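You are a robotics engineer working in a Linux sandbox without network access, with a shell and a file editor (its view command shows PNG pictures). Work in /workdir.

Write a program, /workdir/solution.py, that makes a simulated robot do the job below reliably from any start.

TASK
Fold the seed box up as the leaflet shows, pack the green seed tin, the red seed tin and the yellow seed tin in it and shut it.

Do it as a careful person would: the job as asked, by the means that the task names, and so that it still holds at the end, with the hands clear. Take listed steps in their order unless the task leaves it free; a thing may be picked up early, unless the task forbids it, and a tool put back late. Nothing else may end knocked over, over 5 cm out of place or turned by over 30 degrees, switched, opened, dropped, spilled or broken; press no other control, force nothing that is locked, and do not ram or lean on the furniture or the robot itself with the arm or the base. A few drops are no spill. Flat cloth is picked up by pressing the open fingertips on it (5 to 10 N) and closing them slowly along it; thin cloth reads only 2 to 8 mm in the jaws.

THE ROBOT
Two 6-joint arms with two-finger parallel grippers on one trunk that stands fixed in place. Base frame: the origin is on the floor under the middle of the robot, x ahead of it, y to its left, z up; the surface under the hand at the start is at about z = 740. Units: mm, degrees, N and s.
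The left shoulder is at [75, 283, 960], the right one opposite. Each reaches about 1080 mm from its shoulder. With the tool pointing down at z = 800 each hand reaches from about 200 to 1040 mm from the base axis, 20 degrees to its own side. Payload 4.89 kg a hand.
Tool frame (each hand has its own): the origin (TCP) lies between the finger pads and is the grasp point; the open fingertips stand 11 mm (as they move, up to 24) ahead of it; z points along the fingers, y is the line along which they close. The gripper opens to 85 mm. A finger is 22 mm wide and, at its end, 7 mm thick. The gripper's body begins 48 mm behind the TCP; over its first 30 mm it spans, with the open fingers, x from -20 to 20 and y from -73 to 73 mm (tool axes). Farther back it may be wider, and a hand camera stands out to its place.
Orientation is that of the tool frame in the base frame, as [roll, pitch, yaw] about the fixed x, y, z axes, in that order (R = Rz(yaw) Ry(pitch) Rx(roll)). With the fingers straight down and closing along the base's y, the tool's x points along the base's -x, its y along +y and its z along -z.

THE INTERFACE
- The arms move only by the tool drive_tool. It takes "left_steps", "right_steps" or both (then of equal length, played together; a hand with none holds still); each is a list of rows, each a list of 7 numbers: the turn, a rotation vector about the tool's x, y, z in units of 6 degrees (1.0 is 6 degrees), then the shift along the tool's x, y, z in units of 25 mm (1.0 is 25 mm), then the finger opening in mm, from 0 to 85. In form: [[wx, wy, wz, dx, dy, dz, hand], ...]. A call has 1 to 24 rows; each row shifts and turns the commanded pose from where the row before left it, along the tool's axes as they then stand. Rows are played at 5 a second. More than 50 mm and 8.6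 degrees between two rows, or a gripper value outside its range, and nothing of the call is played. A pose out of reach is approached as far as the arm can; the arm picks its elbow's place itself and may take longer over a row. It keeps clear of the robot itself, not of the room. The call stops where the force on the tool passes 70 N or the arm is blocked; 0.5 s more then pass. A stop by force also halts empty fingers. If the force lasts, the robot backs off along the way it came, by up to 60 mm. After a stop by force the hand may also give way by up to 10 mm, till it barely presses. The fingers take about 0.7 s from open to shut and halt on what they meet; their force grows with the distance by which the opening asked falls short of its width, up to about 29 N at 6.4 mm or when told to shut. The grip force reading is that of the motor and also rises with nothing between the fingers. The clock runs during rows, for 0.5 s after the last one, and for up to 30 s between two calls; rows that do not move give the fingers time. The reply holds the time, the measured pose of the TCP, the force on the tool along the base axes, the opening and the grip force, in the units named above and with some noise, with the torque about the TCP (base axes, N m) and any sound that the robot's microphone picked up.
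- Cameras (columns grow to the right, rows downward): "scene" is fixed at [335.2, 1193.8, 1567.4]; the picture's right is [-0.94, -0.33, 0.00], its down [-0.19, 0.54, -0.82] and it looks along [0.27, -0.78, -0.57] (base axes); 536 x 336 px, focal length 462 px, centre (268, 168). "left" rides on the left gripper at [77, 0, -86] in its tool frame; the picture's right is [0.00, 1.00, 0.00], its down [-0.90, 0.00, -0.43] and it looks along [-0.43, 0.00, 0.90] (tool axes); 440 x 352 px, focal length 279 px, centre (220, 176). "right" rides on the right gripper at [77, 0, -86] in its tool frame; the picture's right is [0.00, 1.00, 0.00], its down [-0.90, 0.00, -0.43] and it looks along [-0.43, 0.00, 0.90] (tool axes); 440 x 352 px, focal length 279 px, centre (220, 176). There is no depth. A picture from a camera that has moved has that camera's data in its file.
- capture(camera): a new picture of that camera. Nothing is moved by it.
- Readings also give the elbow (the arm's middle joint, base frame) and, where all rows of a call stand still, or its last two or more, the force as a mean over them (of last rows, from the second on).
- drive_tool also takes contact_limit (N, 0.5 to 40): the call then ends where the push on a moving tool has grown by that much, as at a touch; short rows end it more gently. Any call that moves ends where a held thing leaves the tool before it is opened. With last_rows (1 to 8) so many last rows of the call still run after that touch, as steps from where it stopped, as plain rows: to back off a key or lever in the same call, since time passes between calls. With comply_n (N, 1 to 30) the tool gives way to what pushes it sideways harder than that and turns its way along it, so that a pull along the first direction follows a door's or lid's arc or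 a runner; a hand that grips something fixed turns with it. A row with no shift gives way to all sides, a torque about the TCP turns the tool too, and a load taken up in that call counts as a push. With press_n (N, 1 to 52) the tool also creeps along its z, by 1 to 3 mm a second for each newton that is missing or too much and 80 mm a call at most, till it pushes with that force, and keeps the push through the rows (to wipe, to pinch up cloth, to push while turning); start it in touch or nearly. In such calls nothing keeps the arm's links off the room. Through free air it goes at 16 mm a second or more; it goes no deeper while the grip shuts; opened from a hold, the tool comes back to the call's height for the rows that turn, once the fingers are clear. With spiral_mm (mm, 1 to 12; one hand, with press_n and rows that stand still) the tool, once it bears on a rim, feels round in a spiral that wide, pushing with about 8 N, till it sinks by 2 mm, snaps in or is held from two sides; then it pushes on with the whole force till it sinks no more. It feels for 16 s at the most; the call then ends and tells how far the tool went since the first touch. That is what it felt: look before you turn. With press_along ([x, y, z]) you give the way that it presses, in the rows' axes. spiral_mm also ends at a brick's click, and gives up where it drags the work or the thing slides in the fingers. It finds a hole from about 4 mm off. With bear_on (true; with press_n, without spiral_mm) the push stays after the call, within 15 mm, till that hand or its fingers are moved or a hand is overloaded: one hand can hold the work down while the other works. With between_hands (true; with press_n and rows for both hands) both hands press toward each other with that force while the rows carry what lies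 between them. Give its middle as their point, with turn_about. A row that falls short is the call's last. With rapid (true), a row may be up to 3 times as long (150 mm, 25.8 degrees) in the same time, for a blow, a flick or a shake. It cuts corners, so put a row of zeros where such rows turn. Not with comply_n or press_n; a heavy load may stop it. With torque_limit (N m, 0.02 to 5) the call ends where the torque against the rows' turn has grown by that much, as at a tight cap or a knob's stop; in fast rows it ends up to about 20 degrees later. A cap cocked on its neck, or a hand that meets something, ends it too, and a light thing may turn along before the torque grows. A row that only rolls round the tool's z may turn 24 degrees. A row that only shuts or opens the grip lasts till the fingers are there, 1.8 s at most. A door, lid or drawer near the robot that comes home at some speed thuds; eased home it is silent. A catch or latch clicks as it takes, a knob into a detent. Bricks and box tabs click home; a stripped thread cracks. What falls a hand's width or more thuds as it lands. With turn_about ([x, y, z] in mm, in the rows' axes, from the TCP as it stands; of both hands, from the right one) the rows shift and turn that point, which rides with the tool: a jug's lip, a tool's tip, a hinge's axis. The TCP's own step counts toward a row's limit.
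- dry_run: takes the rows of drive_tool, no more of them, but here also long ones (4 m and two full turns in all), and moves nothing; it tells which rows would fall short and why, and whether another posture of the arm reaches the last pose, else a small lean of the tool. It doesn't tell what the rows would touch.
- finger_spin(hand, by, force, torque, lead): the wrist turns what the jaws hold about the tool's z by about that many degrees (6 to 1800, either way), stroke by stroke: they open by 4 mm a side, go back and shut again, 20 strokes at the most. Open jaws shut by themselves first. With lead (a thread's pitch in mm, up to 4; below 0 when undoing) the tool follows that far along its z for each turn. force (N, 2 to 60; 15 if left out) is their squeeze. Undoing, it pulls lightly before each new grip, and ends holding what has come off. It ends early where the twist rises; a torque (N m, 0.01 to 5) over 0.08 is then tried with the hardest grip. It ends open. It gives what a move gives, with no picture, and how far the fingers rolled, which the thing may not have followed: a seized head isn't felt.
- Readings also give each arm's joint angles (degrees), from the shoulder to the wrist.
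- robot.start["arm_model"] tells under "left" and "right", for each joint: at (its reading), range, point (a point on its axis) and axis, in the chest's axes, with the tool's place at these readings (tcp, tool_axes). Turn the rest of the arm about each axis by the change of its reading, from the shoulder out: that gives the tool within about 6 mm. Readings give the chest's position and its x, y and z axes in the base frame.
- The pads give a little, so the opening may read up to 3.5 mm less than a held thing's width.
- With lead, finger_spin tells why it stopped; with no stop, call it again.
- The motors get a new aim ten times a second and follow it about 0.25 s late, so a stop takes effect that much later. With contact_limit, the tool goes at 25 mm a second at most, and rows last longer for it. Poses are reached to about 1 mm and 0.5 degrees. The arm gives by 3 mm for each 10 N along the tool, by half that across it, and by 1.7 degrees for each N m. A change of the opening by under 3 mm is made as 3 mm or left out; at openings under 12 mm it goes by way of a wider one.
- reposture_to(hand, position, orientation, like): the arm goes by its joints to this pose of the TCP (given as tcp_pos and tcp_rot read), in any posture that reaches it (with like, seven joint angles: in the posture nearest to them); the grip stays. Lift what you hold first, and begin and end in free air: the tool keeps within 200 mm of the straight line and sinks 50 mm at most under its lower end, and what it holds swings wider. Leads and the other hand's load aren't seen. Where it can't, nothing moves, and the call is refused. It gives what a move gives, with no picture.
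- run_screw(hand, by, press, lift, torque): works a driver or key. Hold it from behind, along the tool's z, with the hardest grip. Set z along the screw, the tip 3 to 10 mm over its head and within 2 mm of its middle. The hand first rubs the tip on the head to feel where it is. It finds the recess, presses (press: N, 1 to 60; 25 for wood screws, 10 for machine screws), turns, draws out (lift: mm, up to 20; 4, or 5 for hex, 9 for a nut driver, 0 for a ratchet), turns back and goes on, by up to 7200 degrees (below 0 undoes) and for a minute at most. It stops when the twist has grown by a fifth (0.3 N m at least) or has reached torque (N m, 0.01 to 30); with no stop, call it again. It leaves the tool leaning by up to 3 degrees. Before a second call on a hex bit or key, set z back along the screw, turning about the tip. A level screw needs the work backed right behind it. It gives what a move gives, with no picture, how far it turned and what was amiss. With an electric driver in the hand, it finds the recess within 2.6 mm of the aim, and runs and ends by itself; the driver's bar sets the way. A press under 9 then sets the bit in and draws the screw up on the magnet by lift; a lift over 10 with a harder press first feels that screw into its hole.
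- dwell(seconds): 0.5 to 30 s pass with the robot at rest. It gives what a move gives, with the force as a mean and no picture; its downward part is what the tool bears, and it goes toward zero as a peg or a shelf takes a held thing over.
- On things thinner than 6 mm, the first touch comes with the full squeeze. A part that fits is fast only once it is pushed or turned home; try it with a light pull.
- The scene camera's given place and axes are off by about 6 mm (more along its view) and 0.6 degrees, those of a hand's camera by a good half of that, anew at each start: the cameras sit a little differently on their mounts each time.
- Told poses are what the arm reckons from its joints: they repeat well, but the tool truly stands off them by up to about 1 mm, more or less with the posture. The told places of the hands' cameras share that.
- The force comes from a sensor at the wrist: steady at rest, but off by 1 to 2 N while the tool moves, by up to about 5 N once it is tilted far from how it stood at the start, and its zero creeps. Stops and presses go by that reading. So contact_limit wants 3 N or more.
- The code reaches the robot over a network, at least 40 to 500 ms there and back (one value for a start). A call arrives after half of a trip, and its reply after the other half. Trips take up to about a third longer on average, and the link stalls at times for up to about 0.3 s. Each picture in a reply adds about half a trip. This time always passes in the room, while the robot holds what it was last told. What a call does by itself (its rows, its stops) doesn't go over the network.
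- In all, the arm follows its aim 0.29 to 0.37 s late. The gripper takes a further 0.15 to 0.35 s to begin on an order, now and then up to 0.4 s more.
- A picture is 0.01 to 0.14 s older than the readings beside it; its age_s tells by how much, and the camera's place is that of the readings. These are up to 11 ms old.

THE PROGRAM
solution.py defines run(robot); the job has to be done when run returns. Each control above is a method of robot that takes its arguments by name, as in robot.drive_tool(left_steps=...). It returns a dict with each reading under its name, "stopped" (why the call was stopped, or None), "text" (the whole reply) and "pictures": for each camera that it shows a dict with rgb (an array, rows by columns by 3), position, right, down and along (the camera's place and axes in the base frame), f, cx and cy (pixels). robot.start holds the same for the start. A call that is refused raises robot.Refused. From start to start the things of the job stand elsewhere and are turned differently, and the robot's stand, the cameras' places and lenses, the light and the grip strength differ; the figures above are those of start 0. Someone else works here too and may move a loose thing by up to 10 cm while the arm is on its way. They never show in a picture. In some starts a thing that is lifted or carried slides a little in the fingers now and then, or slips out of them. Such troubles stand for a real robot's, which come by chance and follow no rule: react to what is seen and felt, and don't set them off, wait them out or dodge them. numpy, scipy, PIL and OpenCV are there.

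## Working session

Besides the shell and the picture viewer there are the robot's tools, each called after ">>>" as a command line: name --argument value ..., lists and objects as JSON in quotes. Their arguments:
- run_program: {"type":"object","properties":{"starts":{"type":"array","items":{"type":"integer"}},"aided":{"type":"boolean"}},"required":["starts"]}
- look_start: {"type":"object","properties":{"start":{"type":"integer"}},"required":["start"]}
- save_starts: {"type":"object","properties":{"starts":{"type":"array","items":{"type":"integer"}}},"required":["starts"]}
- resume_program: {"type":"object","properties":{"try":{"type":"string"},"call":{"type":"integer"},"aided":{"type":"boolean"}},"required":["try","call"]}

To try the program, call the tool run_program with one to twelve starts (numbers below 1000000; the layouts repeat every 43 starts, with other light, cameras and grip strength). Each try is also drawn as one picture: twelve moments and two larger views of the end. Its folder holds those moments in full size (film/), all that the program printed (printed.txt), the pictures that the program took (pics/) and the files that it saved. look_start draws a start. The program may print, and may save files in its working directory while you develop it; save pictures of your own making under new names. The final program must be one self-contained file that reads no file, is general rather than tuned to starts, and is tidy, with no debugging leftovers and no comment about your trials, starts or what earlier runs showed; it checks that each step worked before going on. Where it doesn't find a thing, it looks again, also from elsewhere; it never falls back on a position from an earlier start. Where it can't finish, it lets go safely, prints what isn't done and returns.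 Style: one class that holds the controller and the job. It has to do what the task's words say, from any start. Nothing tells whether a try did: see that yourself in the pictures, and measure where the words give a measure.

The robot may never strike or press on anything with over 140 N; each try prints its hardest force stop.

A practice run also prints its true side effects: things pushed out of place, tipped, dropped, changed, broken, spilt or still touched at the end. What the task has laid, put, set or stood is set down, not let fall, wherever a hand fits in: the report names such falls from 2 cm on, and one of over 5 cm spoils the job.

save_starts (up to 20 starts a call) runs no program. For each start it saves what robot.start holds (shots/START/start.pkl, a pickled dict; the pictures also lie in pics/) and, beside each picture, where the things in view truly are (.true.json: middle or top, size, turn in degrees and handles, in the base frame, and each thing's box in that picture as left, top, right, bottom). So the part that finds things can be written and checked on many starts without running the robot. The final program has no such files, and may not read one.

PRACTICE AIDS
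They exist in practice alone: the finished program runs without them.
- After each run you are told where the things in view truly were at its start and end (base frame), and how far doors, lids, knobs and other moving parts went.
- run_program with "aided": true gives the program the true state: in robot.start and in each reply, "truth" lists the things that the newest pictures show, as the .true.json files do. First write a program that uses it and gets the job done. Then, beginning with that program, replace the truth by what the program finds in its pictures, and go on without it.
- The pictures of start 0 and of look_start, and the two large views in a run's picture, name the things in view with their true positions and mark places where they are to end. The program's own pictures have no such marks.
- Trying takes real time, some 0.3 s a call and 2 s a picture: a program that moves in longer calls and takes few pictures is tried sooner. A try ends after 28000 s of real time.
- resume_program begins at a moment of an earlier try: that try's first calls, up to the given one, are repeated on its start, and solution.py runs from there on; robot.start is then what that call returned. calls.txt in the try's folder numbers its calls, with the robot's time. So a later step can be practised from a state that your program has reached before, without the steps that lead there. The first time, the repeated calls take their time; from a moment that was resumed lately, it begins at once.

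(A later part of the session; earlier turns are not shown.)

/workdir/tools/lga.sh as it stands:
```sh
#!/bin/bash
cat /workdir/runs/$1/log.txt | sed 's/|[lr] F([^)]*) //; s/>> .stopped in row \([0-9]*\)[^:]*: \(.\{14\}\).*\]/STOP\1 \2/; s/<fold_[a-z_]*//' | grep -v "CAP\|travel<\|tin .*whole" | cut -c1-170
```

```bash
cd /workdir && sed -n 1,400p src/d_job.py
```

```text
    def note_tins(self, view):
        """Updates the tins that this picture shows in full, or shows for the first time."""
        for colour in COLOURS:
            tin = self.find_tin(view, colour)
            if tin and (tin.whole or colour not in self.tins):
                self.tins[colour] = tin

    @property
    def locked(self):
        """Whether the inner wall holds the front wall and the sides upright."""
        return all(self.folds[name] == angle for name, angle in LOCKED.items())

    def locate(self, views, turns=range(-32, 33, 4), reach=130, unsure=()):
        """Updates the box's pose and its loose folds from pictures; tells whether they showed it well enough."""
        hinges = {name: 12 if name in unsure else 4 for name, angle in self.folds.items()
                  if (abs(angle) > 8 or name in unsure) and not (self.locked and name in LOCKED)}
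        fits = [self.fit_box(views, start, hinges) for start in (self.box, self.search_box(views, turns, reach))]
        scores = [sum(self.agreement(view, fit.box, fit.folds) for view in views) for fit in fits]
        moved = np.linalg.norm((fits[1].box - self.box) * (1, 1, 2)) > 10
        fit = fits[1] if scores[1] > scores[0] + 300 and (moved or not fits[0].good) else fits[0]
        if fit.good:
            self.box, self.folds = fit.box, fit.folds
        return fit.good

    def lookout(self, v, height=225, u=-40):
        return self.pose((u, v, height), down(), 85)

    def look(self, hand, v, options=({},)):
        """Finds the box anew, folded as in the likeliest of the options, if need be from other viewpoints."""
        outward = 1 if hand == "left" else -1
        for further, height, u in ((0, 225, -40), (20, 300, -70), (60, 260, 10)):
            self.travel(hand, self.lookout(v + outward * further, height, u))
            view = self.snap(hand)
            self.note_tins(view)
            option = self.likeliest(view, options)
            self.folds.update(option)
            if self.locate([view], unsure=option):
                return view
        raise self.Failed("the box can't be made out")

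    def look_on(self, options=({},)):
        """Looks with the hand that isn't holding the box."""
        holder, *_, v = HOLDS[self.hold]
        return self.look(other(holder), v, options)

    def measure(self, hinge, expected):
        """Reads a hinge's angle from a picture; of angles that look alike, the one nearest the expected."""
        is_ear = hinge.endswith(" ear")
        angles = sorted(range(-45 * is_ear, 121, 15), key=lambda angle: abs(angle - expected))
        view = self.look_on([{hinge: angle} for angle in [expected] + angles])
        if is_ear and self.folds[hinge] > 15:
            self.folds[hinge] = self.ear_angle(view, hinge)
        return self.folds[hinge]

    # ---------------------------------------------------------------- setting the work out

    def survey(self):
        """Finds the bench, the blank and the tins from above, and picks the place to work at."""
        for x, y, z in ((540, 250, 1100), (620, 330, 1120), (500, 170, 1060)):
            self.drive({hand: [(vec(x, side * y, z), down(), 85)] * 2 for hand, side in zip(HANDS, (1, -1))})
            views = [self.snap(hand) for hand in HANDS]
            if not self.find_bench(views):
                continue
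            self.box = vec(self.bench_front + 190, 150, 0)
            self.box = self.search_box(views, range(-180, 180, 4), 300)
            fit = self.fit_box(views, self.search_box(views[:1], range(-4, 5, 2), 20), mounts=HANDS, reaches=(16, 8, 4, 3))
            if fit.good:
                self.box, self.mounts = fit.box, fit.mounts
            for view in views:
                self.note_tins(view)
            if fit.good and self.find_bench(views) and len(self.tins) == len(COLOURS):
                break
        else:
            raise self.Failed("the bench, the blank or a tin was not found")
        x = self.bench_front + SETBACK
        y = next(y for y in range(260, -200, -5) if self.spare_reach(
            "right", self.base_pose(vec(x, y + 48, self.bench + 70), down())) > 24)
        self.station = vec(x, y, 0)

    def drag_box(self):
        """Drags the box toward the work place under a fingertip, which slips; the right camera watches."""
        watch = vec(self.station[0] - 30, min(self.box[1], self.station[1]) - 230, self.bench + 280)
        self.travel("right", self.base_pose(watch, down(18), 85))
        self.travel("left", self.pose((0, 40, 62), down()))
        if not self.land("left", self.pose((0, 40, CARD + 5), down()), 12, leeway=5 + TIN[2] * len(self.packed)):
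            return
        leeway = (85, 85) if self.folds["near side"] < 15 else (50, 30)
        for _ in range(6):
            if not self.locate([self.snap("right")], range(-16, 17, 4)):
                return
            way = (self.station - self.box)[:2]
            if (abs(way) < (3, 6)).all() or (abs(self.fingertip("left")[:2] - (0, 40)) > leeway).any():
                return
            way[1] *= way[0] > -40
            stroke = 1.3 * way * min(1, 1.3 * min(leeway) / np.linalg.norm(way))
            stroke[0] = max(stroke[0], self.bench_front + 25 - self.measured("left")[0][0])
            self.press("left", [self.shifted("left", vec(*stroke, 0))] * 2, 12, -Z, step=12)
            self.box = self.box + 0.6 * vec(*stroke, 0)

    def turn_box(self):
        """Pushes one end of the blank away from the robot, so that it swings round its other half."""
        angle = -np.clip(self.box[2], -16, 30)
        spot, pivot = (vec(-132, 255, 0), vec(0, -60, 0)) if angle < 0 else (vec(-92.5, -180, 0), vec(0, 180, 0))
        self.travel("right", self.base_pose(vec(self.station[0], -280, self.bench + 230), down(), 85))
        self.travel("left", self.pose(spot + vec(-14, 0, 12), down(), touch=(-11, 0)))
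        if self.go("left", self.pose(spot - 12 * U, down(), touch=(-11, 0)), step=4, contact_limit=6):
            turns = [about(Z, a) for a in np.linspace(0, angle, 6)]
            self.go("left", *(self.pose(pivot + t @ (spot - pivot), t @ down(), touch=(-11, 0)) for t in turns), step=8)
            self.box = vec(*self.world(pivot - turns[-1] @ pivot)[:2], self.box[2] + angle)
            self.go("left", self.shifted("left", -8 * U))

    def bring_box(self, slack):
        """Brings the box to the work place, square to the bench as long as its ends lie flat."""
        for _ in range(10):
            off = abs(self.box - self.station) / (6, 12, 2)
            askew = off[2] > slack and self.folds["front wall"] < 15
            if off[:2].max() <= slack and not askew:
                return
            self.clear_tins()
            if askew and off[:2].max() < 4:
                self.turn_box()
            else:
                self.drag_box()
            self.look("left", 110)
        raise self.Failed("the box could not be brought within reach of both hands")

    def feel_height(self, hand):
        """Presses on the blank to learn by how much the hand's told height is off."""
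        self.travel(hand, self.pose((0, 0, 30), down()))
        if self.land(hand, self.pose((0, 0, CARD + 5), down()), 12):
            self.height_errors[hand] += np.clip(self.fingertip(hand)[2] - CARD / 2, -2.5, 2.5)

    def calibrate(self):
        """Finds how each camera sits on its mount, from four views of the flat blank."""
        tours = {"left": [((0, 10, 130), down(-15, 70)), ((0, 300, 175), down(yaw=-90)), ((-40, 100, 240), down())],
                 "right": [((-20, 20, 130), down(20, -70)), ((-50, 30, 230), down()), ((0, -110, 175), down(yaw=90))]}
        self.bring_box(2.5)
        views = []
        for hand in reversed(HANDS):
            self.travel(other(hand), self.lookout(340 if hand == "right" else -170))
            views.append(self.snap(other(hand)))
            self.feel_height(hand)
            for point, turn in tours[hand]:
                self.travel(hand, self.pose(point, turn, 85))
                views.append(self.snap(hand))
        alone = [self.fit_box([view], self.search_box([view], [0], 24), reaches=(12, 8, 6)) for view in views]
        fit = self.fit_box(views, self.box, mounts=HANDS, reaches=(16, 8, 4, 3), traces=[t for f in alone for t in f.traces])
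        if fit.share < 0.85:
            self.look("left", 110)
            return False
        self.box, self.mounts = fit.box, fit.mounts
        self.bench_front = self.bench_border(views, (self.bench_front - 30, -300), (60, 1100), 0) or self.bench_front
        self.station[0] = self.bench_front + SETBACK
        return True

    def set_out(self):
        self.repeat("the cameras' views of the blank don't agree", self.calibrate)
        self.bring_box(1)

    # ---------------------------------------------------------------- sliding tins

    @staticmethod
    def gap(one, two):
        """Clear distance between rectangles (middle, turn, half sizes); the first may have many middles."""
        gaps = []
        for angle in (one[1], one[1] + 90, two[1], two[1] + 90):
            extent = sum(r[2][0] * abs(cos(angle - r[1])) + r[2][1] * abs(sin(angle - r[1])) for r in (one, two))
            gaps.append(abs((one[0] - two[0]) @ vec(cos(angle), sin(angle))) - extent)
        return np.max(gaps, axis=0)

    def wall_gap(self, rectangle):
        """Clear distance between a rectangle inside the box and its walls."""
        middles, turn, half = rectangle
        spots = (middles - self.box[:2]) @ about(Z, self.box[2])[:2, :2]
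        room = vec(95, 86.5) - abs(about(Z, turn - self.box[2])[:2, :2]) @ half
        return (room - abs(spots - (0, 3))).min(axis=-1)

    @staticmethod
    def patch(box, v, half):
        return box[:2] + v * vec(-sin(box[2]), cos(box[2])), box[2], half

    def footprint(self, box):
        if self.locked:
            return self.patch(box, 130, (100, 225))
        return self.patch(box, 77, (148, 280))

    def work_area(self):
        """What has to be free of tins: the blank's way to the work place and the fingers' room there."""
        way = [self.footprint(self.box + share * (self.station - self.box)) for share in (0.25, 0.5, 0.75, 1)]
        if self.locked:
            return way
        return way + [self.patch(self.station, -220, (25, 25)), self.patch(self.station, -45, (185, 95))]

    def in_box(self, tin):
        return self.locked and self.wall_gap((tin.at, 0, vec(0, 0))) > 0

    def box_gap(self, tin, spots, half):
        """Clear distance from the box's walls of a rectangle, turned like the tin and on its side of them."""
        rectangle = (spots, tin.turn, vec(*half))
        return self.wall_gap(rectangle) if self.in_box(tin) else self.gap(rectangle, self.footprint(self.box))

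    def neighbours(self, tin):
        return [(t.at, t.turn, TIN[:2] / 2) for t in self.tins.values() if t.colour != tin.colour]

    def grasp_room(self, tin, spots):
        """By how much the tin, lying at these spots, is within reach and leaves room for the open fingers."""
        fingers, hand = ((12, 41), (12, 44)) if self.in_box(tin) else ((15, 52), (40, 70))
        rooms = [895 - np.linalg.norm(spots - self.shoulders["right"][:2], axis=-1),
                 self.bench_front + 290 - spots[..., 0], self.box_gap(tin, spots, hand)]
        return np.min(rooms + [self.gap((spots, tin.turn, fingers), thing) for thing in self.neighbours(tin)], axis=0)

    def free_spot(self, tin, keep_off, to_grasp):
        """The nearest fit spot that the tin can be slid to in a straight line, with that spot's cost."""
        if self.in_box(tin):
            spots = self.box[:2] + np.mgrid[-60:61:4, -60:61:4].reshape(2, -1).T
        else:
            spots = np.mgrid[self.bench_front + 55:self.bench_front + 450:12, self.bench_end + 55:150:12].reshape(2, -1).T
            spots = spots[(spots[:, 0] < self.bench_front + 270) | (spots <= tin.at + 1).all(axis=1)]
        way = tin.at + (spots - tin.at) * np.linspace(0, 1, 12)[:, None, None]
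        room = self.grasp_room(tin, spots)
        cost = np.linalg.norm(spots - tin.at, axis=1) + 3 * (18 - room).clip(0, 18) + 1000 * to_grasp * (room < 0)
        passed = [self.gap((way, tin.turn, TIN[:2] / 2), thing) for thing in self.neighbours(tin)]
        for gaps in passed + [self.box_gap(tin, way, TIN[:2] / 2)]:
            cost += 30 * (np.minimum(gaps[0], 10) - gaps.min(axis=0)).clip(0) + 6 * (30 - gaps[-1]).clip(0)
        for thing in keep_off:
            cost += 60 * (22 - self.gap((spots, tin.turn, TIN[:2] / 2), thing)).clip(0)
        return spots[cost.argmin()], cost.min()

    def reach_over(self, spot, height):
        """The shut right hand over a spot, tilted to reach far and to stay clear of what stands behind."""
        dx, dy = spot - self.shoulders["right"][:2]
        far = max((np.hypot(dx, dy) - 800) / 4.5, (spot[0] - self.bench_front - 200) / 5)
        turn = about(Z, min(25, np.degrees(np.arctan2(dy, dx)))) @ down(tilt=np.clip(far, 0, 45))
        return self.base_pose(vec(*spot, self.bench + TIN[2]) - turn[:, 2] * height, turn)

    def search_tin(self, colour):
        """Looks over the bench for a tin that is not where it was."""
        for x, y in ((70, self.box[1] - 90), (60, -180), (130, -60), (30, -300), (160, -260)):
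            self.travel("right", self.base_pose(vec(self.bench_front + x, y, self.bench + 290), down(tilt=10), 85))
            tin = self.find_tin(self.snap("right"), colour)
            if tin:
                return tin
        raise self.Failed(f"the {colour} tin was not found")

    def look_at_tin(self, colour, viewpoint):
        """Looks at a tin from close by. Returns it if it lies about where it was thought to."""
        known = self.tins[colour]
        self.travel("right", (*viewpoint[:2], 85))
        view = self.snap("right")
        self.note_tins(view)
        tin = self.tins[colour] = self.find_tin(view, colour) or self.search_tin(colour)
        return tin if np.linalg.norm(tin.at - known.at) < (40 if tin.whole else 12) else None

    def sweep_walls(self, spot):
        """Sweeps the fingertips over the walls next to a spot, which pushes off a tin that leans on one there."""
        spot = self.local(vec(*spot, self.bench + 57))
        for outward, distance, turn in ((U, 96.5, down(tilt=25)), (-U, 96.5, down(tilt=25)), (-V, 88, down(yaw=90))):
            beyond = spot @ outward - distance
            if abs(beyond) < 55 and abs(spot @ np.cross(outward, Z)) < 110:
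                wall, way = spot - beyond * outward, np.sign(beyond) * outward
                self.travel("right", self.pose(wall - 45 * way, turn, 30, (11, 0)), height=100)
                self.go("right", self.pose(wall + 25 * way, turn, 30, (11, 0)), step=8, contact_limit=8)

    def slide_tin(self, colour, keep_off=(), to_grasp=False):
        """Slides a tin under a fingertip to a better spot. One that stands or leans is drawn over crosswise."""
        at, unsettled = self.tins[colour].at, colour in self.unsettled
        overhead = self.base_pose(vec(at[0], at[1] - 22, self.bench + 200), down(25, -90))
        from_above = unsettled and self.spare_reach("right", overhead) > 10
        tin = self.look_at_tin(colour, overhead if from_above else self.reach_over(at, 90))
        if tin is None:
            return
        tcp, turn, _ = touching = self.reach_over(tin.at, 5)
        self.travel("right", (tcp + (25 if tin.whole and not unsettled else 85) * Z, turn, 0))
        landed = self.land("right", touching, 8, leeway=80)
        if landed and self.fingertip("right", (11, 0))[2] < TIN[2] + 2 * CARD:
            spot = self.free_spot(tin, keep_off, to_grasp)[0]
            self.press("right", [self.shifted("right", vec(*(spot - tin.at), 0))] * 3, 8, -Z, step=12)
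            self.unsettled.discard(colour)
            tin.at = spot
            self.look_at_tin(colour, self.reach_over(spot, 90))
            return
        self.unsettled.add(colour)
        if landed:
            across = vec(-sin(tin.turn), cos(tin.turn), 0)
            away = np.sign(across[:2] @ (tin.at - self.box[:2])) * (-1 if self.in_box(tin) else 1)
            self.press("right", [self.shifted("right", 40 * away * across)] * 3, 8, -Z, step=12)
        if self.locked:
            self.sweep_walls(tin.at)
            self.look("right", -50)

    def clear_tins(self):
        """Slides away the tins that lie in the work area, the one with the easiest way first."""
        for _ in range(9):
            area = self.work_area()
            in_way = [t for t in self.tins.values() if not self.in_box(t)
                      and min(self.gap((t.at, t.turn, TIN[:2] / 2), a) for a in area) < 5]
            if not in_way:
                return
            self.slide_tin(min(in_way, key=lambda t: self.free_spot(t, area, False)[1]).colour, area)
        raise self.Failed("a tin stays in the way")

    # ---------------------------------------------------------------- holding the box

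    def land(self, hand, above, force, leeway=5):
        """Lowers a hand gently to a pose just above a surface and bears down. Tells whether it was there."""
        if not self.go(hand, above, step=8, contact_limit=6):
            if self.measured(hand)[0][2] > above[0][2] + leeway:
                return False
        return self.bear_down(hand, force) and self.measured(hand)[0][2] > above[0][2] - 14

    def pin(self, hold):
        """Pins the box down with one hand, unless it is held so already; the other sees where it then lies."""
        hand, spot, lean, force, look_from = HOLDS[hold]
        if self.hold == hold and hand in self.pressing:
            return
        self.hold = hold
        for _ in range(4):
            self.bring_box(3)
            self.travel(other(hand), self.lookout(look_from))
            self.travel(hand, self.pose((*spot, 60), down(lean)))
            before = self.box
            landed = self.land(hand, self.pose((*spot, CARD + 5), down(lean)), force)
            self.look_on()
            if landed and np.linalg.norm(self.box[:2] - before[:2]) < 12:
                return
            self.travel(hand, self.pose((*spot, 90), down(lean)))
        raise self.Failed("the box could not be held down")

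    def repeat(self, what, action, *arguments, tries=4):
        """Runs an action, which tells whether it worked, until it does."""
        for _ in range(tries):
            try:
                if action(*arguments):
                    return
            except self.Blocked:
                self.let_go()
        raise self.Failed(what)

    # ---------------------------------------------------------------- folding

    def catch_edge(self, hand, edge, outward, turn, touch, force):
        """Sets a fingertip down beside a flat panel and pushes on its edge. Tells whether it met it."""
        self.travel(hand, self.pose(edge + 10 * outward + 10 * Z, turn, touch=touch))
        self.go(hand, self.pose(edge + 8 * outward - Z, turn, touch=touch), step=6)
        inward = about(Z, self.box[2]) @ -outward
        for push in (6, force):
            load = self.press(hand, [self.aims[hand]] * 6, push, inward)
        if load > 0.5 * force and abs((self.fingertip(hand, touch) - edge) @ outward) < 12:
            return True
        self.go(hand, self.shifted(hand, -15 * inward), self.shifted(hand, 20 * Z - 15 * inward))
        return False

    def swing(self, hand, name, along, length, radius, peak, turn):
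        """Lifts a panel by the friction on its edge and swings it about its crease to the peak angle.

        Returns the poses on that arc by angle, or None if the edge was missed."""
        _, crease, outward, _ = PANELS[name]
        outward = vec(*outward, 0)
        pivot = vec(*crease, 0) * abs(outward) + along * abs(np.cross(outward, Z))
        touch = (-11 * np.sign(turn[:, 0] @ outward), -5 * np.sign(np.round(turn[2, 1], 1)))

        def arc(angle, beyond=0):
            face = outward * (radius * cos(angle) + 1.5 * sin(angle)) + Z * (radius * sin(angle) - 1.5 * cos(angle))
            return self.pose(pivot + 1.5 * Z + face + beyond * outward, turn, touch=touch)

        if self.folds[name] < 15:
            if not self.catch_edge(hand, pivot + length * outward, outward, turn, touch, 20):
                return None
            pivot += outward * ((self.fingertip(hand, touch) - pivot) @ outward - length)
            out = about(Z, self.box[2]) @ outward
            rise = [self.shifted(hand, length * (out * (cos(a) - 1) + Z * sin(a))) for a in np.linspace(3, 39, 13)]
            self.press(hand, rise, 20, -out * cos(12) - Z * sin(12))
        else:
            self.travel(hand, arc(8, 25))
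            self.go(hand, *(arc(a) for a in (8, 25, 40)), step=8)
        self.go(hand, *(arc(a) for a in np.linspace(58, peak, int(peak / 13))))
        onward = unit(arc(peak + 1)[0] - arc(peak)[0])
        for _ in range(2):
            self.go(hand, self.shifted(hand, onward * (onward @ (arc(peak)[0] - self.measured(hand)[0]))))
        return arc

    def back_off(self, hand, arc, peak, rest):
        self.release(hand)
        self.go(hand, *(arc(a) for a in np.linspace(peak, rest - 15, 5)[1:]), arc(rest - 15, 15))

    def fold_side(self, flank):
        """Folds a side far over, which bends its ears back, and holds it there so that it stays square."""
        name = f"{flank} side"
        self.pin("sides")
        arc = self.swing("left", name, 25, 50.5, 38, 150, down(-20))
        if arc:
            self.bear_down("left", 20, rows=24)
            self.call("dwell", seconds=3)
            self.back_off("left", arc, 150, 88)
            self.folds.update({name: 92, f"{flank} front ear": -40, f"{flank} back ear": -40})
        return self.measure(name, self.folds[name]) > 78

    def fold_sides(self):
        for flank in FLANKS:
```

```bash
cd /workdir && sed -n 400,800p src/d_job.py
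```

```text
        for flank in FLANKS:
            self.repeat(f"the {flank} side doesn't stay up", self.fold_side, flank)

    def sweep_ear(self, hand, su, sv):
        """Sweeps an ear inward, slowly where it scrapes on the card, so far that it springs back to about square.

        Tells whether the way was free."""
        def arc(angle, height=20):
            return self.pose((su * (96.5 - 42 * sin(angle)), sv * (88.3 + 42 * cos(angle)), height), turn)

        turn = down(-20 * sv, tilt=10 * (su > 0 > sv))
        self.travel(hand, arc(-112, 70))
        if not self.go(hand, arc(-112), step=8, contact_limit=8):
            return False
        angles = (*range(-95, -10, 20), *range(-10, 50, 5), *np.linspace(54, 144, 6), *[144] * 3, 116, 88, 60)
        return self.go(hand, *(arc(a) for a in angles))

    def fold_back_ear(self, flank):
        """Sweeps a back ear inward and pinches it flat on its side, so that it stays clear of the back wall."""
        su, name, turn = FLANKS[flank], f"{flank} back ear", down(-20, -90)

        def sweep(angle, opening=0):
            point = vec(su * (98 - 40 * sin(angle)), 88.3 + 40 * cos(angle), 10)
            return self.pose(point + su * U * (opening / 2 + 3) * (opening > 0), turn, opening)

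        def astride(opening, outer):
            return self.pose((su * (outer - opening / 2), 55, 10), turn, opening)

        self.pin("sides")
        if not self.sweep_ear("left", su, 1):
            self.look_on()
            return False
        self.travel("left", sweep(35))
        self.go("left", *(sweep(60, w) for w in (0, 20, 35, 50, 65, 65)), *(sweep(a, 65) for a in np.linspace(70, 135, 7)))
        self.go("left", *(astride(w, 101) for w in (40, 30, 20, 12)), *[astride(0, 94)] * 14)
        self.go("left", *(astride(w, 104) for w in (25, 40, 40)), self.pose((su * 84, 75, 70), turn, 40))
        return self.measure(name, 98) > 90

    def fold_front_ear(self, flank):
        self.pin("front")
        self.clear_tins()
        swept = self.sweep_ear("right", FLANKS[flank], -1)
        return self.measure(f"{flank} front ear", 85 if swept else -40) > 70

    def fold_ears(self):
        for end, action in (("back", self.fold_back_ear), ("front", self.fold_front_ear)):
            for flank in FLANKS:
                self.repeat(f"the {flank} {end} ear doesn't stay folded", action, flank)

    def raise_front_wall(self):
        """Kinks the front end up twice by the friction on its edge, wedges a finger under it and creases the wall."""
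        def wedge(angle, radius=88):
            return self.pose(FRONT_CREASE + radius * heading(180 - angle), down(20, 90), touch=(-11, 0))

        self.pin("front")
        self.clear_tins()
        inward = about(Z, self.box[2]) @ V
        rise = np.cumsum([0.5, 0.7, 1, 1, 1.5, 1.5] + [2] * 4 + [3] * 4 + [4] * 6 + [0] * 4)
        for _ in range(2):
            if self.catch_edge("right", vec(0, -199.3, 0), -V, down(yaw=90), (-11, 0), 15):
                self.press("right", [self.shifted("right", z * Z + z ** 2 / 95 * inward) for z in rise], 15, inward)
                self.go("right", wedge(15, 130), step=10)
                self.anchor("right")
        self.go("right", wedge(4, 125), wedge(5, 102), *(wedge(a) for a in (12, 30, 50, 70, 85, 100, 100)), step=6)
        self.go("right", *(wedge(a) for a in (75, 50, 25)), wedge(22, 125), step=15)
        self.look_on([{"front wall": wall, "wall top": 2, "inner wall": inner}
                      for wall, inner in ((43, 18), (43, 2), (22, 10), (0, 20), (0, 0))])
        return self.folds["front wall"] > 33

    def roll_inner_wall(self):
        """Pushes the front wall up, creases its top, rolls the inner wall down and pinches it into its slots."""
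        def astride(z, opening, front=-94.5, lean=0):
            span = max(opening, 12)
            return self.pose((0, front, z), down(lean), opening, (0, -span / 2), span)

        self.pin("front")
        self.travel("right", astride(18, 21, -215, 55), height=130)
        self.go("right", *(astride(z, 21, v, 55) for v, z in (
            (-165, 20), (-149, 32), (-135, 40), (-119, 44), (-105, 45), (-96, 43))), step=8)
        self.go("right", *[astride(17, 21, -96.5, 55)] * 10, step=4)
        self.go("right", *(astride(z, w, lean=lean) for z, w, lean in (
            (28, 24, 40), (32, 28, 28), (28, 32, 22), (18, 34, 18), (7, 34, 8), (7, 34, 0), (7, 34, 0))), step=4)
        for front in (-96, -101, -96, -101):
            self.go("right", *(astride(7, w, front) for w in (27, 27, 19, 19, 0, 0, 0)))
            if self.opening("right") > 13:
                self.go("right", *[astride(15, 0, front)] * 4)
            if self.opening("right") < 13:
                break
        self.go("right", *[astride(7, 0)] * 3)
        latched = 7 < self.opening("right") < 13
        self.go("right", *[self.pose((0, -86, 12), down(), 40)] * 3, self.pose((0, -86, 95), down(), 40))
        sprung = [{"front wall": 50, "wall top": top, "inner wall": inner} for top, inner in ((57, 30), (57, 60), (30, 30))]
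        self.look_on([LOCKED, *sprung] if latched else [*sprung, LOCKED])
        return latched and self.locked

    def seat_tabs(self):
        """Presses on the wall's top, if need be right over each tab. Tells whether both went home."""
        for u in (0, -54, 54):
            self.travel("right", self.pose((u, -87.5, 70), down()))
            level = self.land("right", self.pose((u, -87.5, 61), down()), 28) and self.fingertip("right")[2] < 53
            self.release("right")
            if level or self.clicks >= 2:
                return True
        return False

    def lock_inner_wall(self):
        return self.roll_inner_wall() and self.seat_tabs()

    def fold_front(self):
        self.repeat("the front wall doesn't rise", self.raise_front_wall)
        self.repeat("the inner wall doesn't lock", self.lock_inner_wall)

    def raise_back_wall(self):
        """Hooks a fingertip under the near wing, where it overhangs the bench, and swings the back wall upright."""
        def hook(angle, depth):
            spot = BACK_CREASE + 125 * heading(angle) + (depth - 132) * U
            return self.pose(spot, about(V, -40) @ down(-52), touch=(-11, 0))

        def overhang():
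            return self.bench_front - self.world((-132, 216, 0))[0]

        if overhang() < 15:
            self.station[0] = self.box[0] + overhang() - 24
            self.bring_box(1)
        self.pin("back")
        depth = min(12, overhang() - 7)
        self.travel("left", hook(-10, -18))
        self.go("left", hook(-10, depth), step=5, contact_limit=6)
        self.go("left", hook(-4, depth), hook(2, depth), *(hook(a, 16) for a in np.linspace(8, 92, 16)))
        self.go("left", *(hook(a, 16) for a in np.linspace(84, 14, 9)), hook(14, -22))
        self.folds["back wall"] = 35
        return self.measure("back wall", 35) > 22

    def fold_back_wall(self):
        self.repeat("the back wall doesn't rise", self.raise_back_wall)

    def lay_lid_down(self):
        """Lays the lid back on the bench, which bears it while its wings and flap are folded."""
        def arc(angle):
            return self.pose(BACK_CREASE + 90 * heading(angle) + 2 * Z, down())

        self.pin("back")
        start = self.folds["back wall"] + 15
        self.travel("left", arc(start))
        self.go("left", *(arc(a) for a in np.linspace(start, 3, 9)))
        self.bear_down("left", 15, rows=15)
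        self.folds["back wall"] = 0
        return self.measure("back wall", 0) < 15

    def fold_wing(self, flank):
        """Folds a wing flat onto the lid and holds it there, after which it stands about square."""
        name = f"{flank} wing"
        self.pin("lid")
        arc = self.swing("left", name, 240, 41.5, 32, 165, down(-20))
        if arc:
            self.bear_down("left", 9, rows=5)
            self.back_off("left", arc, 165, 90)
            self.folds[name] = 94
        return self.measure(name, self.folds[name]) > 80

    def fold_flap(self):
        """Creases the flap only to square: its spring against the inner wall is what keeps the lid shut."""
        self.pin("lid")
        arc = self.swing("left", "flap", 0, 42.4, 32, 96, down(yaw=-90))
        if arc:
            self.back_off("left", arc, 96, 40)
            self.folds["flap"] = 47
        return self.measure("flap", self.folds["flap"]) > 30

    def lift_lid(self):
        """Takes the lid by its near wing and swings it up with the back wall, then lets it sink back."""
        def swung(angle, opening=0):
            turn = about(U, angle)
            return self.pose(BACK_CREASE + turn @ (vec(-91.5, 235, 12) - BACK_CREASE), turn @ down(-40, -90), opening)

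        self.pin("back")
        self.travel("left", swung(0, 40))
        self.go("left", *[swung(0)] * 3)
        raised = 1.5 < self.opening("left") < 6
        if raised:
            self.go("left", *(swung(a) for a in np.linspace(6, 90, 15)))
            self.call("dwell", seconds=3)
            raised = self.opening("left") > 1.5
            self.go("left", *(swung(a) for a in np.linspace(83, 42, 7)))
        self.go("left", *[self.shifted("left", 0, 40)] * 3)
        self.go("left", self.shifted("left", -80 * self.aims["left"][1][:, 2]))
        self.folds["back wall"] = 35 * raised
        return self.measure("back wall", 35 * raised) > 22

    def fold_lid_flaps(self):
        self.repeat("the lid doesn't lie down", self.lay_lid_down)
        for flank in FLANKS:
            self.repeat(f"the {flank} wing doesn't stay folded", self.fold_wing, flank)
        self.repeat("the flap doesn't stay creased", self.fold_flap)
        self.repeat("the lid doesn't rise again", self.lift_lid)
        self.park_left()

    def park_left(self):
        self.travel("left", self.pose((0, 370, 270), down(-30)))

    # ---------------------------------------------------------------- packing

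    def tin_pose(self, spot, turn, height, opening):
        return self.base_pose(vec(*spot, self.bench + height), down(yaw=wrap(turn - 45, 180) + 45), opening, span=TIN[1])

    def lies_packed(self, tin):
        """Whether the tin lies on the floor, beside the other tins and out of the way of the wings and flap."""
        outline = (tin.at, tin.turn, TIN[:2] / 2)
        return self.wall_gap(outline) > 5 and all(self.gap(outline, thing) > -5 for thing in self.neighbours(tin))

    def take_tin(self, colour):
        """Looks at a tin from just above it and grips it across its width. Tells whether it is held."""
        tin = self.look_at_tin(colour, self.tin_pose(self.tins[colour].at, self.tins[colour].turn, 90, 85))
        if tin is None or self.grasp_room(tin, tin.at) < -4:
            return False
        opening, floor, above = (66, CARD, 62) if self.in_box(tin) else (78, 0, 30)
        if tin.whole:
            self.travel("right", self.tin_pose(tin.at, tin.turn, above, opening))
            if self.go("right", self.tin_pose(tin.at, tin.turn, floor + 5, opening), step=8, contact_limit=6):
                self.go("right", *[self.shifted("right", 0, 0)] * 3)
                if abs(self.opening("right") - TIN[1]) < 5:
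                    return True
            self.go("right", *[self.shifted("right", 0, opening)] * 3)
        self.unsettled.add(colour)
        return False

    def set_down(self, floor):
        """Lowers the held tin onto a floor of that height. Tells whether it got there."""
        drop = self.fingertip("right")[2] - floor - 3
        self.go("right", self.shifted("right", -drop * Z), step=5, carrying=True, contact_limit=6)
        return self.fingertip("right")[2] < floor + 20

    def holds_tin(self):
        return self.aims["right"][2] == 0 and self.opening("right") > TIN[1] - 10

    def carry_tin(self, colour):
        """Carries the held tin low over the bench, lifts it over the wall and sets it down in its place."""
        tin, (u, v, turn) = self.tins[colour], SLOTS[colour]
        slot, turn = self.world((u, v, 0))[:2], self.box[2] + turn
        line = np.linspace(tin.at, slot, 40)
        clear = np.cumprod(self.box_gap(tin, line, (55, 70)) > 0).sum()
        way = [self.tin_pose(spot, tin.turn, z, 0) for spot, z in (
            (tin.at, 34), (line[max(0, clear - 1)], 34), (line[max(0, clear - 1)], 80))]
        above = self.tin_pose(slot, turn, 80, 0)
        self.unsettled.add(colour)
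        arrived = self.go("right", *way, above, carrying=True) and self.set_down(CARD)
        if not arrived and self.holds_tin():
            self.go("right", above, *reversed(way), carrying=True)
            self.set_down(0)
        tin.at, tin.turn = self.measured("right")[0][:2], turn if arrived else tin.turn
        if not self.holds_tin():
            self.fallen.add(colour)
        elif arrived:
            self.unsettled.discard(colour)
            self.packed.add(colour)
        self.go("right", *[self.shifted("right", 0, 63)] * 3)
        self.go("right", self.shifted("right", (95 - self.fingertip("right")[2]) * Z))

    def pack_next(self):
        """Does the next thing that the packing needs. Tells whether all tins then lie in the box."""
        colour = min(set(COLOURS) - self.packed, key=COLOURS.index)
        self.bring_box(3)
        self.park_left()
        tin = self.tins[colour]
        if colour in self.unsettled or self.grasp_room(tin, tin.at) < 0:
            self.slide_tin(colour, to_grasp=True)
        elif self.take_tin(colour):
            self.carry_tin(colour)
            view = self.look("right", -50)
            seen = [self.find_tin(view, colour) for colour in self.packed]
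            self.packed = {tin.colour for tin in seen if tin and self.lies_packed(tin)}
        return len(self.packed) == len(COLOURS)

    def pack(self):
        self.look("right", -50)
        self.repeat("not all tins lie in the box", self.pack_next, tries=30)

    # ---------------------------------------------------------------- shutting

    @staticmethod
    def on_lid(wall, lid, radius):
        """A point on the lid's outer face, radius from its crease, given the back wall's and lid's angles."""
        return BACK_CREASE + 51 * heading(wall) + radius * heading(wall + lid) + 1.5 * heading(wall + lid - 90)

    def on_flap(self, lid, flap):
        return self.on_lid(90, lid, 173.2) - 1.5 * heading(lid) + 25 * heading(90 + lid + flap) + 1.5 * heading(lid + flap)

    def span_lid(self, lid, play=0):
        """The open left hand with one finger on the lid and the other behind the back wall."""
        spot = self.on_lid(90, lid, 72)
        lean = -np.degrees(np.arccos(min(0.97, (92.9 + play - spot[1]) / 79)))
        return self.pose(spot, down(lean), 79, (0, -39.5))

    def lower_lid(self):
        """The left hand pushes the lid up and over from behind while the right holds the front wall."""
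        self.travel("right", self.pose((0, -87.5, 75), down(42), touch=(0, -6.5)))
        if not self.land("right", self.pose((0, -87.5, 57), down(42), touch=(0, -6.5)), 20):
            return False
        behind = [self.pose(self.on_lid(*spot), down(-55), touch=(0, -7)) for spot in (
            (18, 0, 190), (20, 0, 79), (35, 0, 79), (50, 0, 79), (65, 0, 79), (80, 3, 79), (90, 8, 79), (91, 30, 79))]
        self.travel("left", self.pose((0, 370, 190), down(-35)))
        self.go("left", *behind[:2])
        self.go("left", *behind[2:], step=12)
        self.go("left", *(self.pose(self.on_lid(91, 30, 79), down(-55), w, (0, -7 - w / 2))
                          for w in (15, 30, 45, 60, 79, 79)))
        self.go("left", *(self.span_lid(*spot) for spot in ((40, 4), (46, 3), (52, 2), (58, 2))), step=5)
        self.release("right")
        self.go("right", self.pose((0, -115, 80), down(42), touch=(0, 6.5)), self.pushing((0, -150, 100)))
        self.anchor("right")
        self.go("left", *(self.span_lid(lid, 0.5) for lid in (64, 70, 73)), step=5)
        return True

    def pushing(self, point):
        return self.pose(point, down(33), touch=(0, 6.5))

    def lead_flap_in(self, further):
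        """The right fingertip bends the flap past square and leads it down. Tells whether it missed the wall's top."""
        self.drive({"left": [self.span_lid(73, 0.5)] * 3, "right": [
            self.pushing(self.on_flap(70, flap) + further * V) for flap in (90, 100, 108)]}, step=4)
        bent = ((72, 107), (75, 106), (78, 104))
        self.drive({"left": [self.span_lid(lid + 3) for lid, _ in bent],
                    "right": [self.pushing(self.on_flap(*angles) + further * V) for angles in bent]}, step=4)
        self.drive({"left": [self.span_lid(lid) for lid in (83, 85, 87)],
                    "right": [self.pushing((0, v, 63.5)) for v in (further - 81, -77, -78)]}, step=2)
        return self.measured("left")[0][2] < self.span_lid(87)[0][2] + 7

    def tuck_flap(self):
        self.go("right", *(self.pushing(self.on_flap(70, flap)) for flap in (30, 45, 60, 75)), step=8)
        tucked = any(self.lead_flap_in(further) for further in (8, 12, 16))
        self.go("right", self.pushing((0, -84, 64)), self.pushing((0, -115, 80)))
        return tucked

    def press_lid_home(self):
        self.go("left", *(self.span_lid(lid) for lid in (89, 92)), step=2)
        self.travel("right", self.pose((0, -62, 85), down(33), touch=(0, -6.5)))
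        self.go("right", self.pose((0, -62, 51), down(33), touch=(0, -6.5)), step=4, contact_limit=12)
        return self.fingertip("right")[2] < 60

    def look_at_lid(self):
        """Tells whether the lid lies shut."""
        states = [{"back wall": wall, "lid": lid, "flap": flap} for wall, lid, flap in (
            (89, 91, 88), (87, 82, 90), (76, 57, 55), (62, 40, 52), (50, 20, 48), (35, 0, 48))]
        self.look("right", -90, sorted(states, key=lambda state: abs(state["lid"] - self.folds["lid"])))
        return self.folds["lid"] > 86

    def shut_lid(self):
        self.bring_box(3)
        self.park_left()
        lowered = self.lower_lid()
        home = lowered and self.tuck_flap() and self.press_lid_home()
        if lowered:
            back = about(Z, self.box[2]) @ V
            self.go("left", *[self.shifted("left", 4 * back + Z, 85)] * 3, self.shifted("left", 30 * back + 90 * Z, 85))
            self.park_left()
            self.folds["lid"] = 91 if home else 80
        self.travel("right", self.pose((0, -170, 110), down(20)))
        return self.look_at_lid() and home

    def shut(self):
        self.repeat("the lid doesn't stay shut", self.shut_lid)

    # ---------------------------------------------------------------- the job

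    def let_go(self):
        """Sets down a tin that is held and takes both hands off the work, backward or else upward."""
        if self.holds_tin():
            with suppress(self.Blocked):
                self.set_down(0)
        for hand in HANDS:
            for way in (-self.aims[hand][1][:, 2], Z):
                with suppress(self.Blocked):
                    self.release(hand)
                    self.go(hand, *[self.shifted(hand, 0, min(85, self.opening(hand) + 10))] * 3)
                    self.go(hand, self.shifted(hand, 70 * way))
                    break

    def run(self):
        steps = [("finding the things", self.survey), ("setting the blank out", self.set_out),
                 ("folding the sides", self.fold_sides), ("folding the ears", self.fold_ears),
                 ("folding the front wall", self.fold_front), ("raising the back wall", self.fold_back_wall),
                 ("folding the lid's wings and flap", self.fold_lid_flaps), ("packing the tins", self.pack),
                 ("shutting the lid", self.shut)]
        for index, (_, step) in enumerate(steps):
            try:
                step()
            except Exception as error:
                print(f"Stopped: {error}. Not done: {', '.join(name for name, _ in steps[index:])}.")
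                with suppress(self.robot.Refused):
                    self.let_go()
                return
        print("The box is folded, packed and shut.")


def run(robot):
    SeedBoxJob(robot).run()
```

```bash
cd /workdir && tools/lga.sh 060_start93 | awk '/^## .*fold_ears/,/^## .*fold_front$/' | tail -60; grep -n "^## " runs/060_start93/log.txt
```

```text
288 759 set_down<carry_tin conta=6 |r15 (-0.3,47.9,8.9) w54.0 e(-0.2,-0.2,2.8) STOP15 the for ['stop 
289 761 carry_tin<pack_next |r3 (-0.2,47.9,10.9) w62.9 
290 763 carry_tin<pack_next |r3 (-1.0,47.3,94.8) w62.9 
      fit (662,223,-0.1) m130 s0.98 err(-1.8,-1.5,-0.3) BW=34 F=51 NW=93 NBE=103 FW=98 FBE=100
   == pack_next() -> False
## 292 pack_next real 1438s
296 775 take_tin<pack_next conta=6 |r4 (15.3,-351,11.6) w78.5 
297 777 take_tin<pack_next |r3 (15.3,-351,1.0) w0.0 
298 780 take_tin<pack_next |r3 (15.3,-351,11.5) w78.5 
   == pack_next() -> False
## 298 pack_next real 1456s
   == pack_next() -> False
## 300 pack_next real 1462s
304 798 land<slide_tin conta=6 |r11 (96.4,-315,24.6) w0.0 
305 801 press<bear_down press=8 |r6 (95.3,-315,18.0) w0.0 e(-0.3,-0.4,-4.0) F(1.3,1.3,7.3) 
306 803 press<slide_tin press=8 |r3 (95.8,-319,18.0) w0.0 e(0.3,0.8,3.8) F(-1.6,1.3,8.0) 
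307 804 release<travel |r3 (98.2,-320,32.7) w0.0 
   == pack_next() -> False
## 309 pack_next real 1489s
313 815 take_tin<pack_next conta=6 |r4 (96.1,-319,12.2) w78.5 
314 817 take_tin<pack_next |r3 (96.1,-319,5.5) w54.0 
315 821 carry_tin<pack_next |r13 (39.5,-27.3,81.2) w54.0 
316 826 set_down<carry_tin conta=6 |r16 (39.5,-26.6,8.4) w54.0 e(1.5,0.3,3.6) F(-0.3,-1.6,4.1) 
317 828 carry_tin<pack_next |r3 (39.5,-26.6,10.5) w62.9 e(1.5,0.3,3.7) 
318 830 carry_tin<pack_next |r3 (39.5,-26.6,93.3) w62.9 e(1.5,0.3,2.0) 
      fit (662,223,-0.2) m134 s0.99 err(-2.1,-1.5,-0.4) BW=34 F=51 NW=93 NBE=103 FW=98 FBE=100
   == pack_next() -> False
## 320 pack_next real 1528s
324 844 take_tin<pack_next conta=6 |r4 (178,-483,11.5) w78.5 
325 847 take_tin<pack_next |r3 (178,-483,5.1) w54.0 
326 853 carry_tin<pack_next |r24 (-13.2,-75.3,78.9) w54.0 e(2.0,-0.1,-1.1) 
327 856 carry_tin<pack_next |r5 (-36.1,-26.3,79.0) w54.0 e(1.9,0.8,-1.0) 
328 860 set_down<carry_tin conta=6 |r15 (-35.3,-26.3,8.0) w54.0 e(2.7,0.8,1.0) STOP15 the for ['stop 
329 862 carry_tin<pack_next |r3 (-35.4,-26.3,10.0) w62.9 
330 864 carry_tin<pack_next |r3 (-36.3,-26.5,95.3) w62.9 
      fit (662,223,-0.1) m132 s1.00 err(-1.9,-1.5,-0.3) BW=34 F=51 NW=93 NBE=103 FW=98 FBE=100
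   == pack_next() -> True
## 332 shut real 1567s
## 332 shut_lid real 1567s
334 873 land<lower_lid conta=6 |r3 (0.1,-82.7,60.9) w0.0 
335 876 press<bear_down press=20 |r6 (-0.4,-83.8,54.1) w0.0 e(-0.2,-1.2,-5.6) F(0.6,2.3,20.4) 
337 880 lower_lid<shut_lid |l7 (-0.4,218,39.4) w0.0 BW=40 L=-0
338 885 lower_lid<shut_lid |l19 (-0.3,56.0,116) w0.0 BW=91 L=28 BOX(664.0,223.2,0.0)
339 888 lower_lid<shut_lid |l6 (-0.9,79.0,84.1) w79.6  BOX(664.0,224.4,0.0)
340 890 lower_lid<shut_lid |l5 (-0.5,64.2,70.0) w79.6 L=55
341 892 release<lower_lid |r4 (0.5,-82.8,69.3) w0.0 
342 894 lower_lid<shut_lid |r3 (-0.2,-156,96.5) w0.0 
343 896 lower_lid<shut_lid |l4 (0.1,59.0,58.4) w79.6 L=69 BOX(664.0,222.9,0.0)
344 899 tuck_flap<shut_lid |r10 (0.2,-92.7,88.7) w0.0 BW=88 L=74 LF=59 BOX(664.0,224.5,0.0)
345 902 lead_flap_in<tuck_flap |l7 (0.5,61.3,59.2) w80.4 e(0.5,2.8,1.6) F(0.4,7.0,0.3) |r7 (0.9,-73.3,83.4) w0.0 e(0.8,-2.1,0.2) F(-0.8,-9.4,0.8) BW=86 LBE=91 LF=105 RBE=
346 905 lead_flap_in<tuck_flap |l8 (0.7,60.9,55.9) w79.6 e(0.7,4.5,6.2) F(0.5,3.1,-1.9) |r8 (0.8,-77.6,73.5) w0.0 e(0.7,-1.5,13.6) F(-1.2,-6.3,0.4) STOP4 the held  ['st L
347 908 lead_flap_in<tuck_flap |l6 (1.0,59.5,51.1) w80.4 e(1.0,2.5,1.3) F(0.2,8.0,2.6) |r6 (1.0,-77.0,59.7) w0.0 F(-0.5,-8.7,0.5) L=82 LF=109 RBE=89 BOX(665.0,226.4,-0.0)
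348 911 lead_flap_in<tuck_flap |l6 (0.9,57.7,47.4) w80.4 e(0.9,1.3,3.8) F(-1.7,5.2,8.8) |r6 (-0.4,-83.0,58.2) w0.0 e(-0.4,0.6,-1.7) F(-1.1,-5.0,-2.0) BW=88 L=84 LF=93
349 912 tuck_flap<shut_lid |r2 (-0.2,-119,75.5) w0.0 STOP2 the held  ['st L=88 LF=90 BOX(664.0,222.4,-0.0)
350 914 tuck_flap<shut_lid |r1 (0.2,-121,77.0) w0.0 
351 916 press_lid_home<shut_lid |l4 (0.3,55.3,37.0) w78.5 L=92 LF=87
353 921 press_lid_home<shut_lid conta=12 |r9 (-0.1,-56.0,54.8) w0.0 
354 923 shut_lid<shut |l6 (0.0,86.8,129) w85.1 
      fit (662,220,-0.2) m177 s0.99 err(-1.3,-1.9,-0.3) BW=84 L=93 F=88 NW=93 NBE=103 FW=98 FBE=100
   == shut_lid() -> True
1:## 0 survey real 0s
9:## 3 set_out real 7s
10:## 3 calibrate real 7s
83:## 62 fold_sides real 211s
84:## 62 fold_side_near real 211s
107:## 81 fold_side_far real 301s
124:## 95 fold_ears real 384s
125:## 95 fold_back_ear_near real 384s
138:## 105 fold_back_ear_far real 456s
151:## 115 fold_front_ear_near real 531s
170:## 128 fold_front_ear_far real 591s
178:## 135 fold_front_ear_far real 636s
214:## 161 fold_front real 741s
215:## 161 raise_front_wall real 741s
236:## 178 lock_inner_wall real 869s
253:## 191 fold_back_wall real 950s
254:## 191 raise_back_wall real 950s
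271:## 203 fold_lid_flaps real 1016s
272:## 203 lay_lid_down real 1016s
281:## 209 fold_wing_near real 1051s
304:## 228 fold_wing_far real 1134s
321:## 241 fold_flap real 1197s
335:## 252 lift_lid real 1261s
355:## 268 pack real 1354s
360:## 271 pack_next real 1365s
374:## 281 pack_next real 1397s
391:## 292 pack_next real 1438s
400:## 298 pack_next real 1456s
405:## 300 pack_next real 1462s
418:## 309 pack_next real 1489s
437:## 320 pack_next real 1528s
459:## 332 shut real 1567s
460:## 332 shut_lid real 1567s
```

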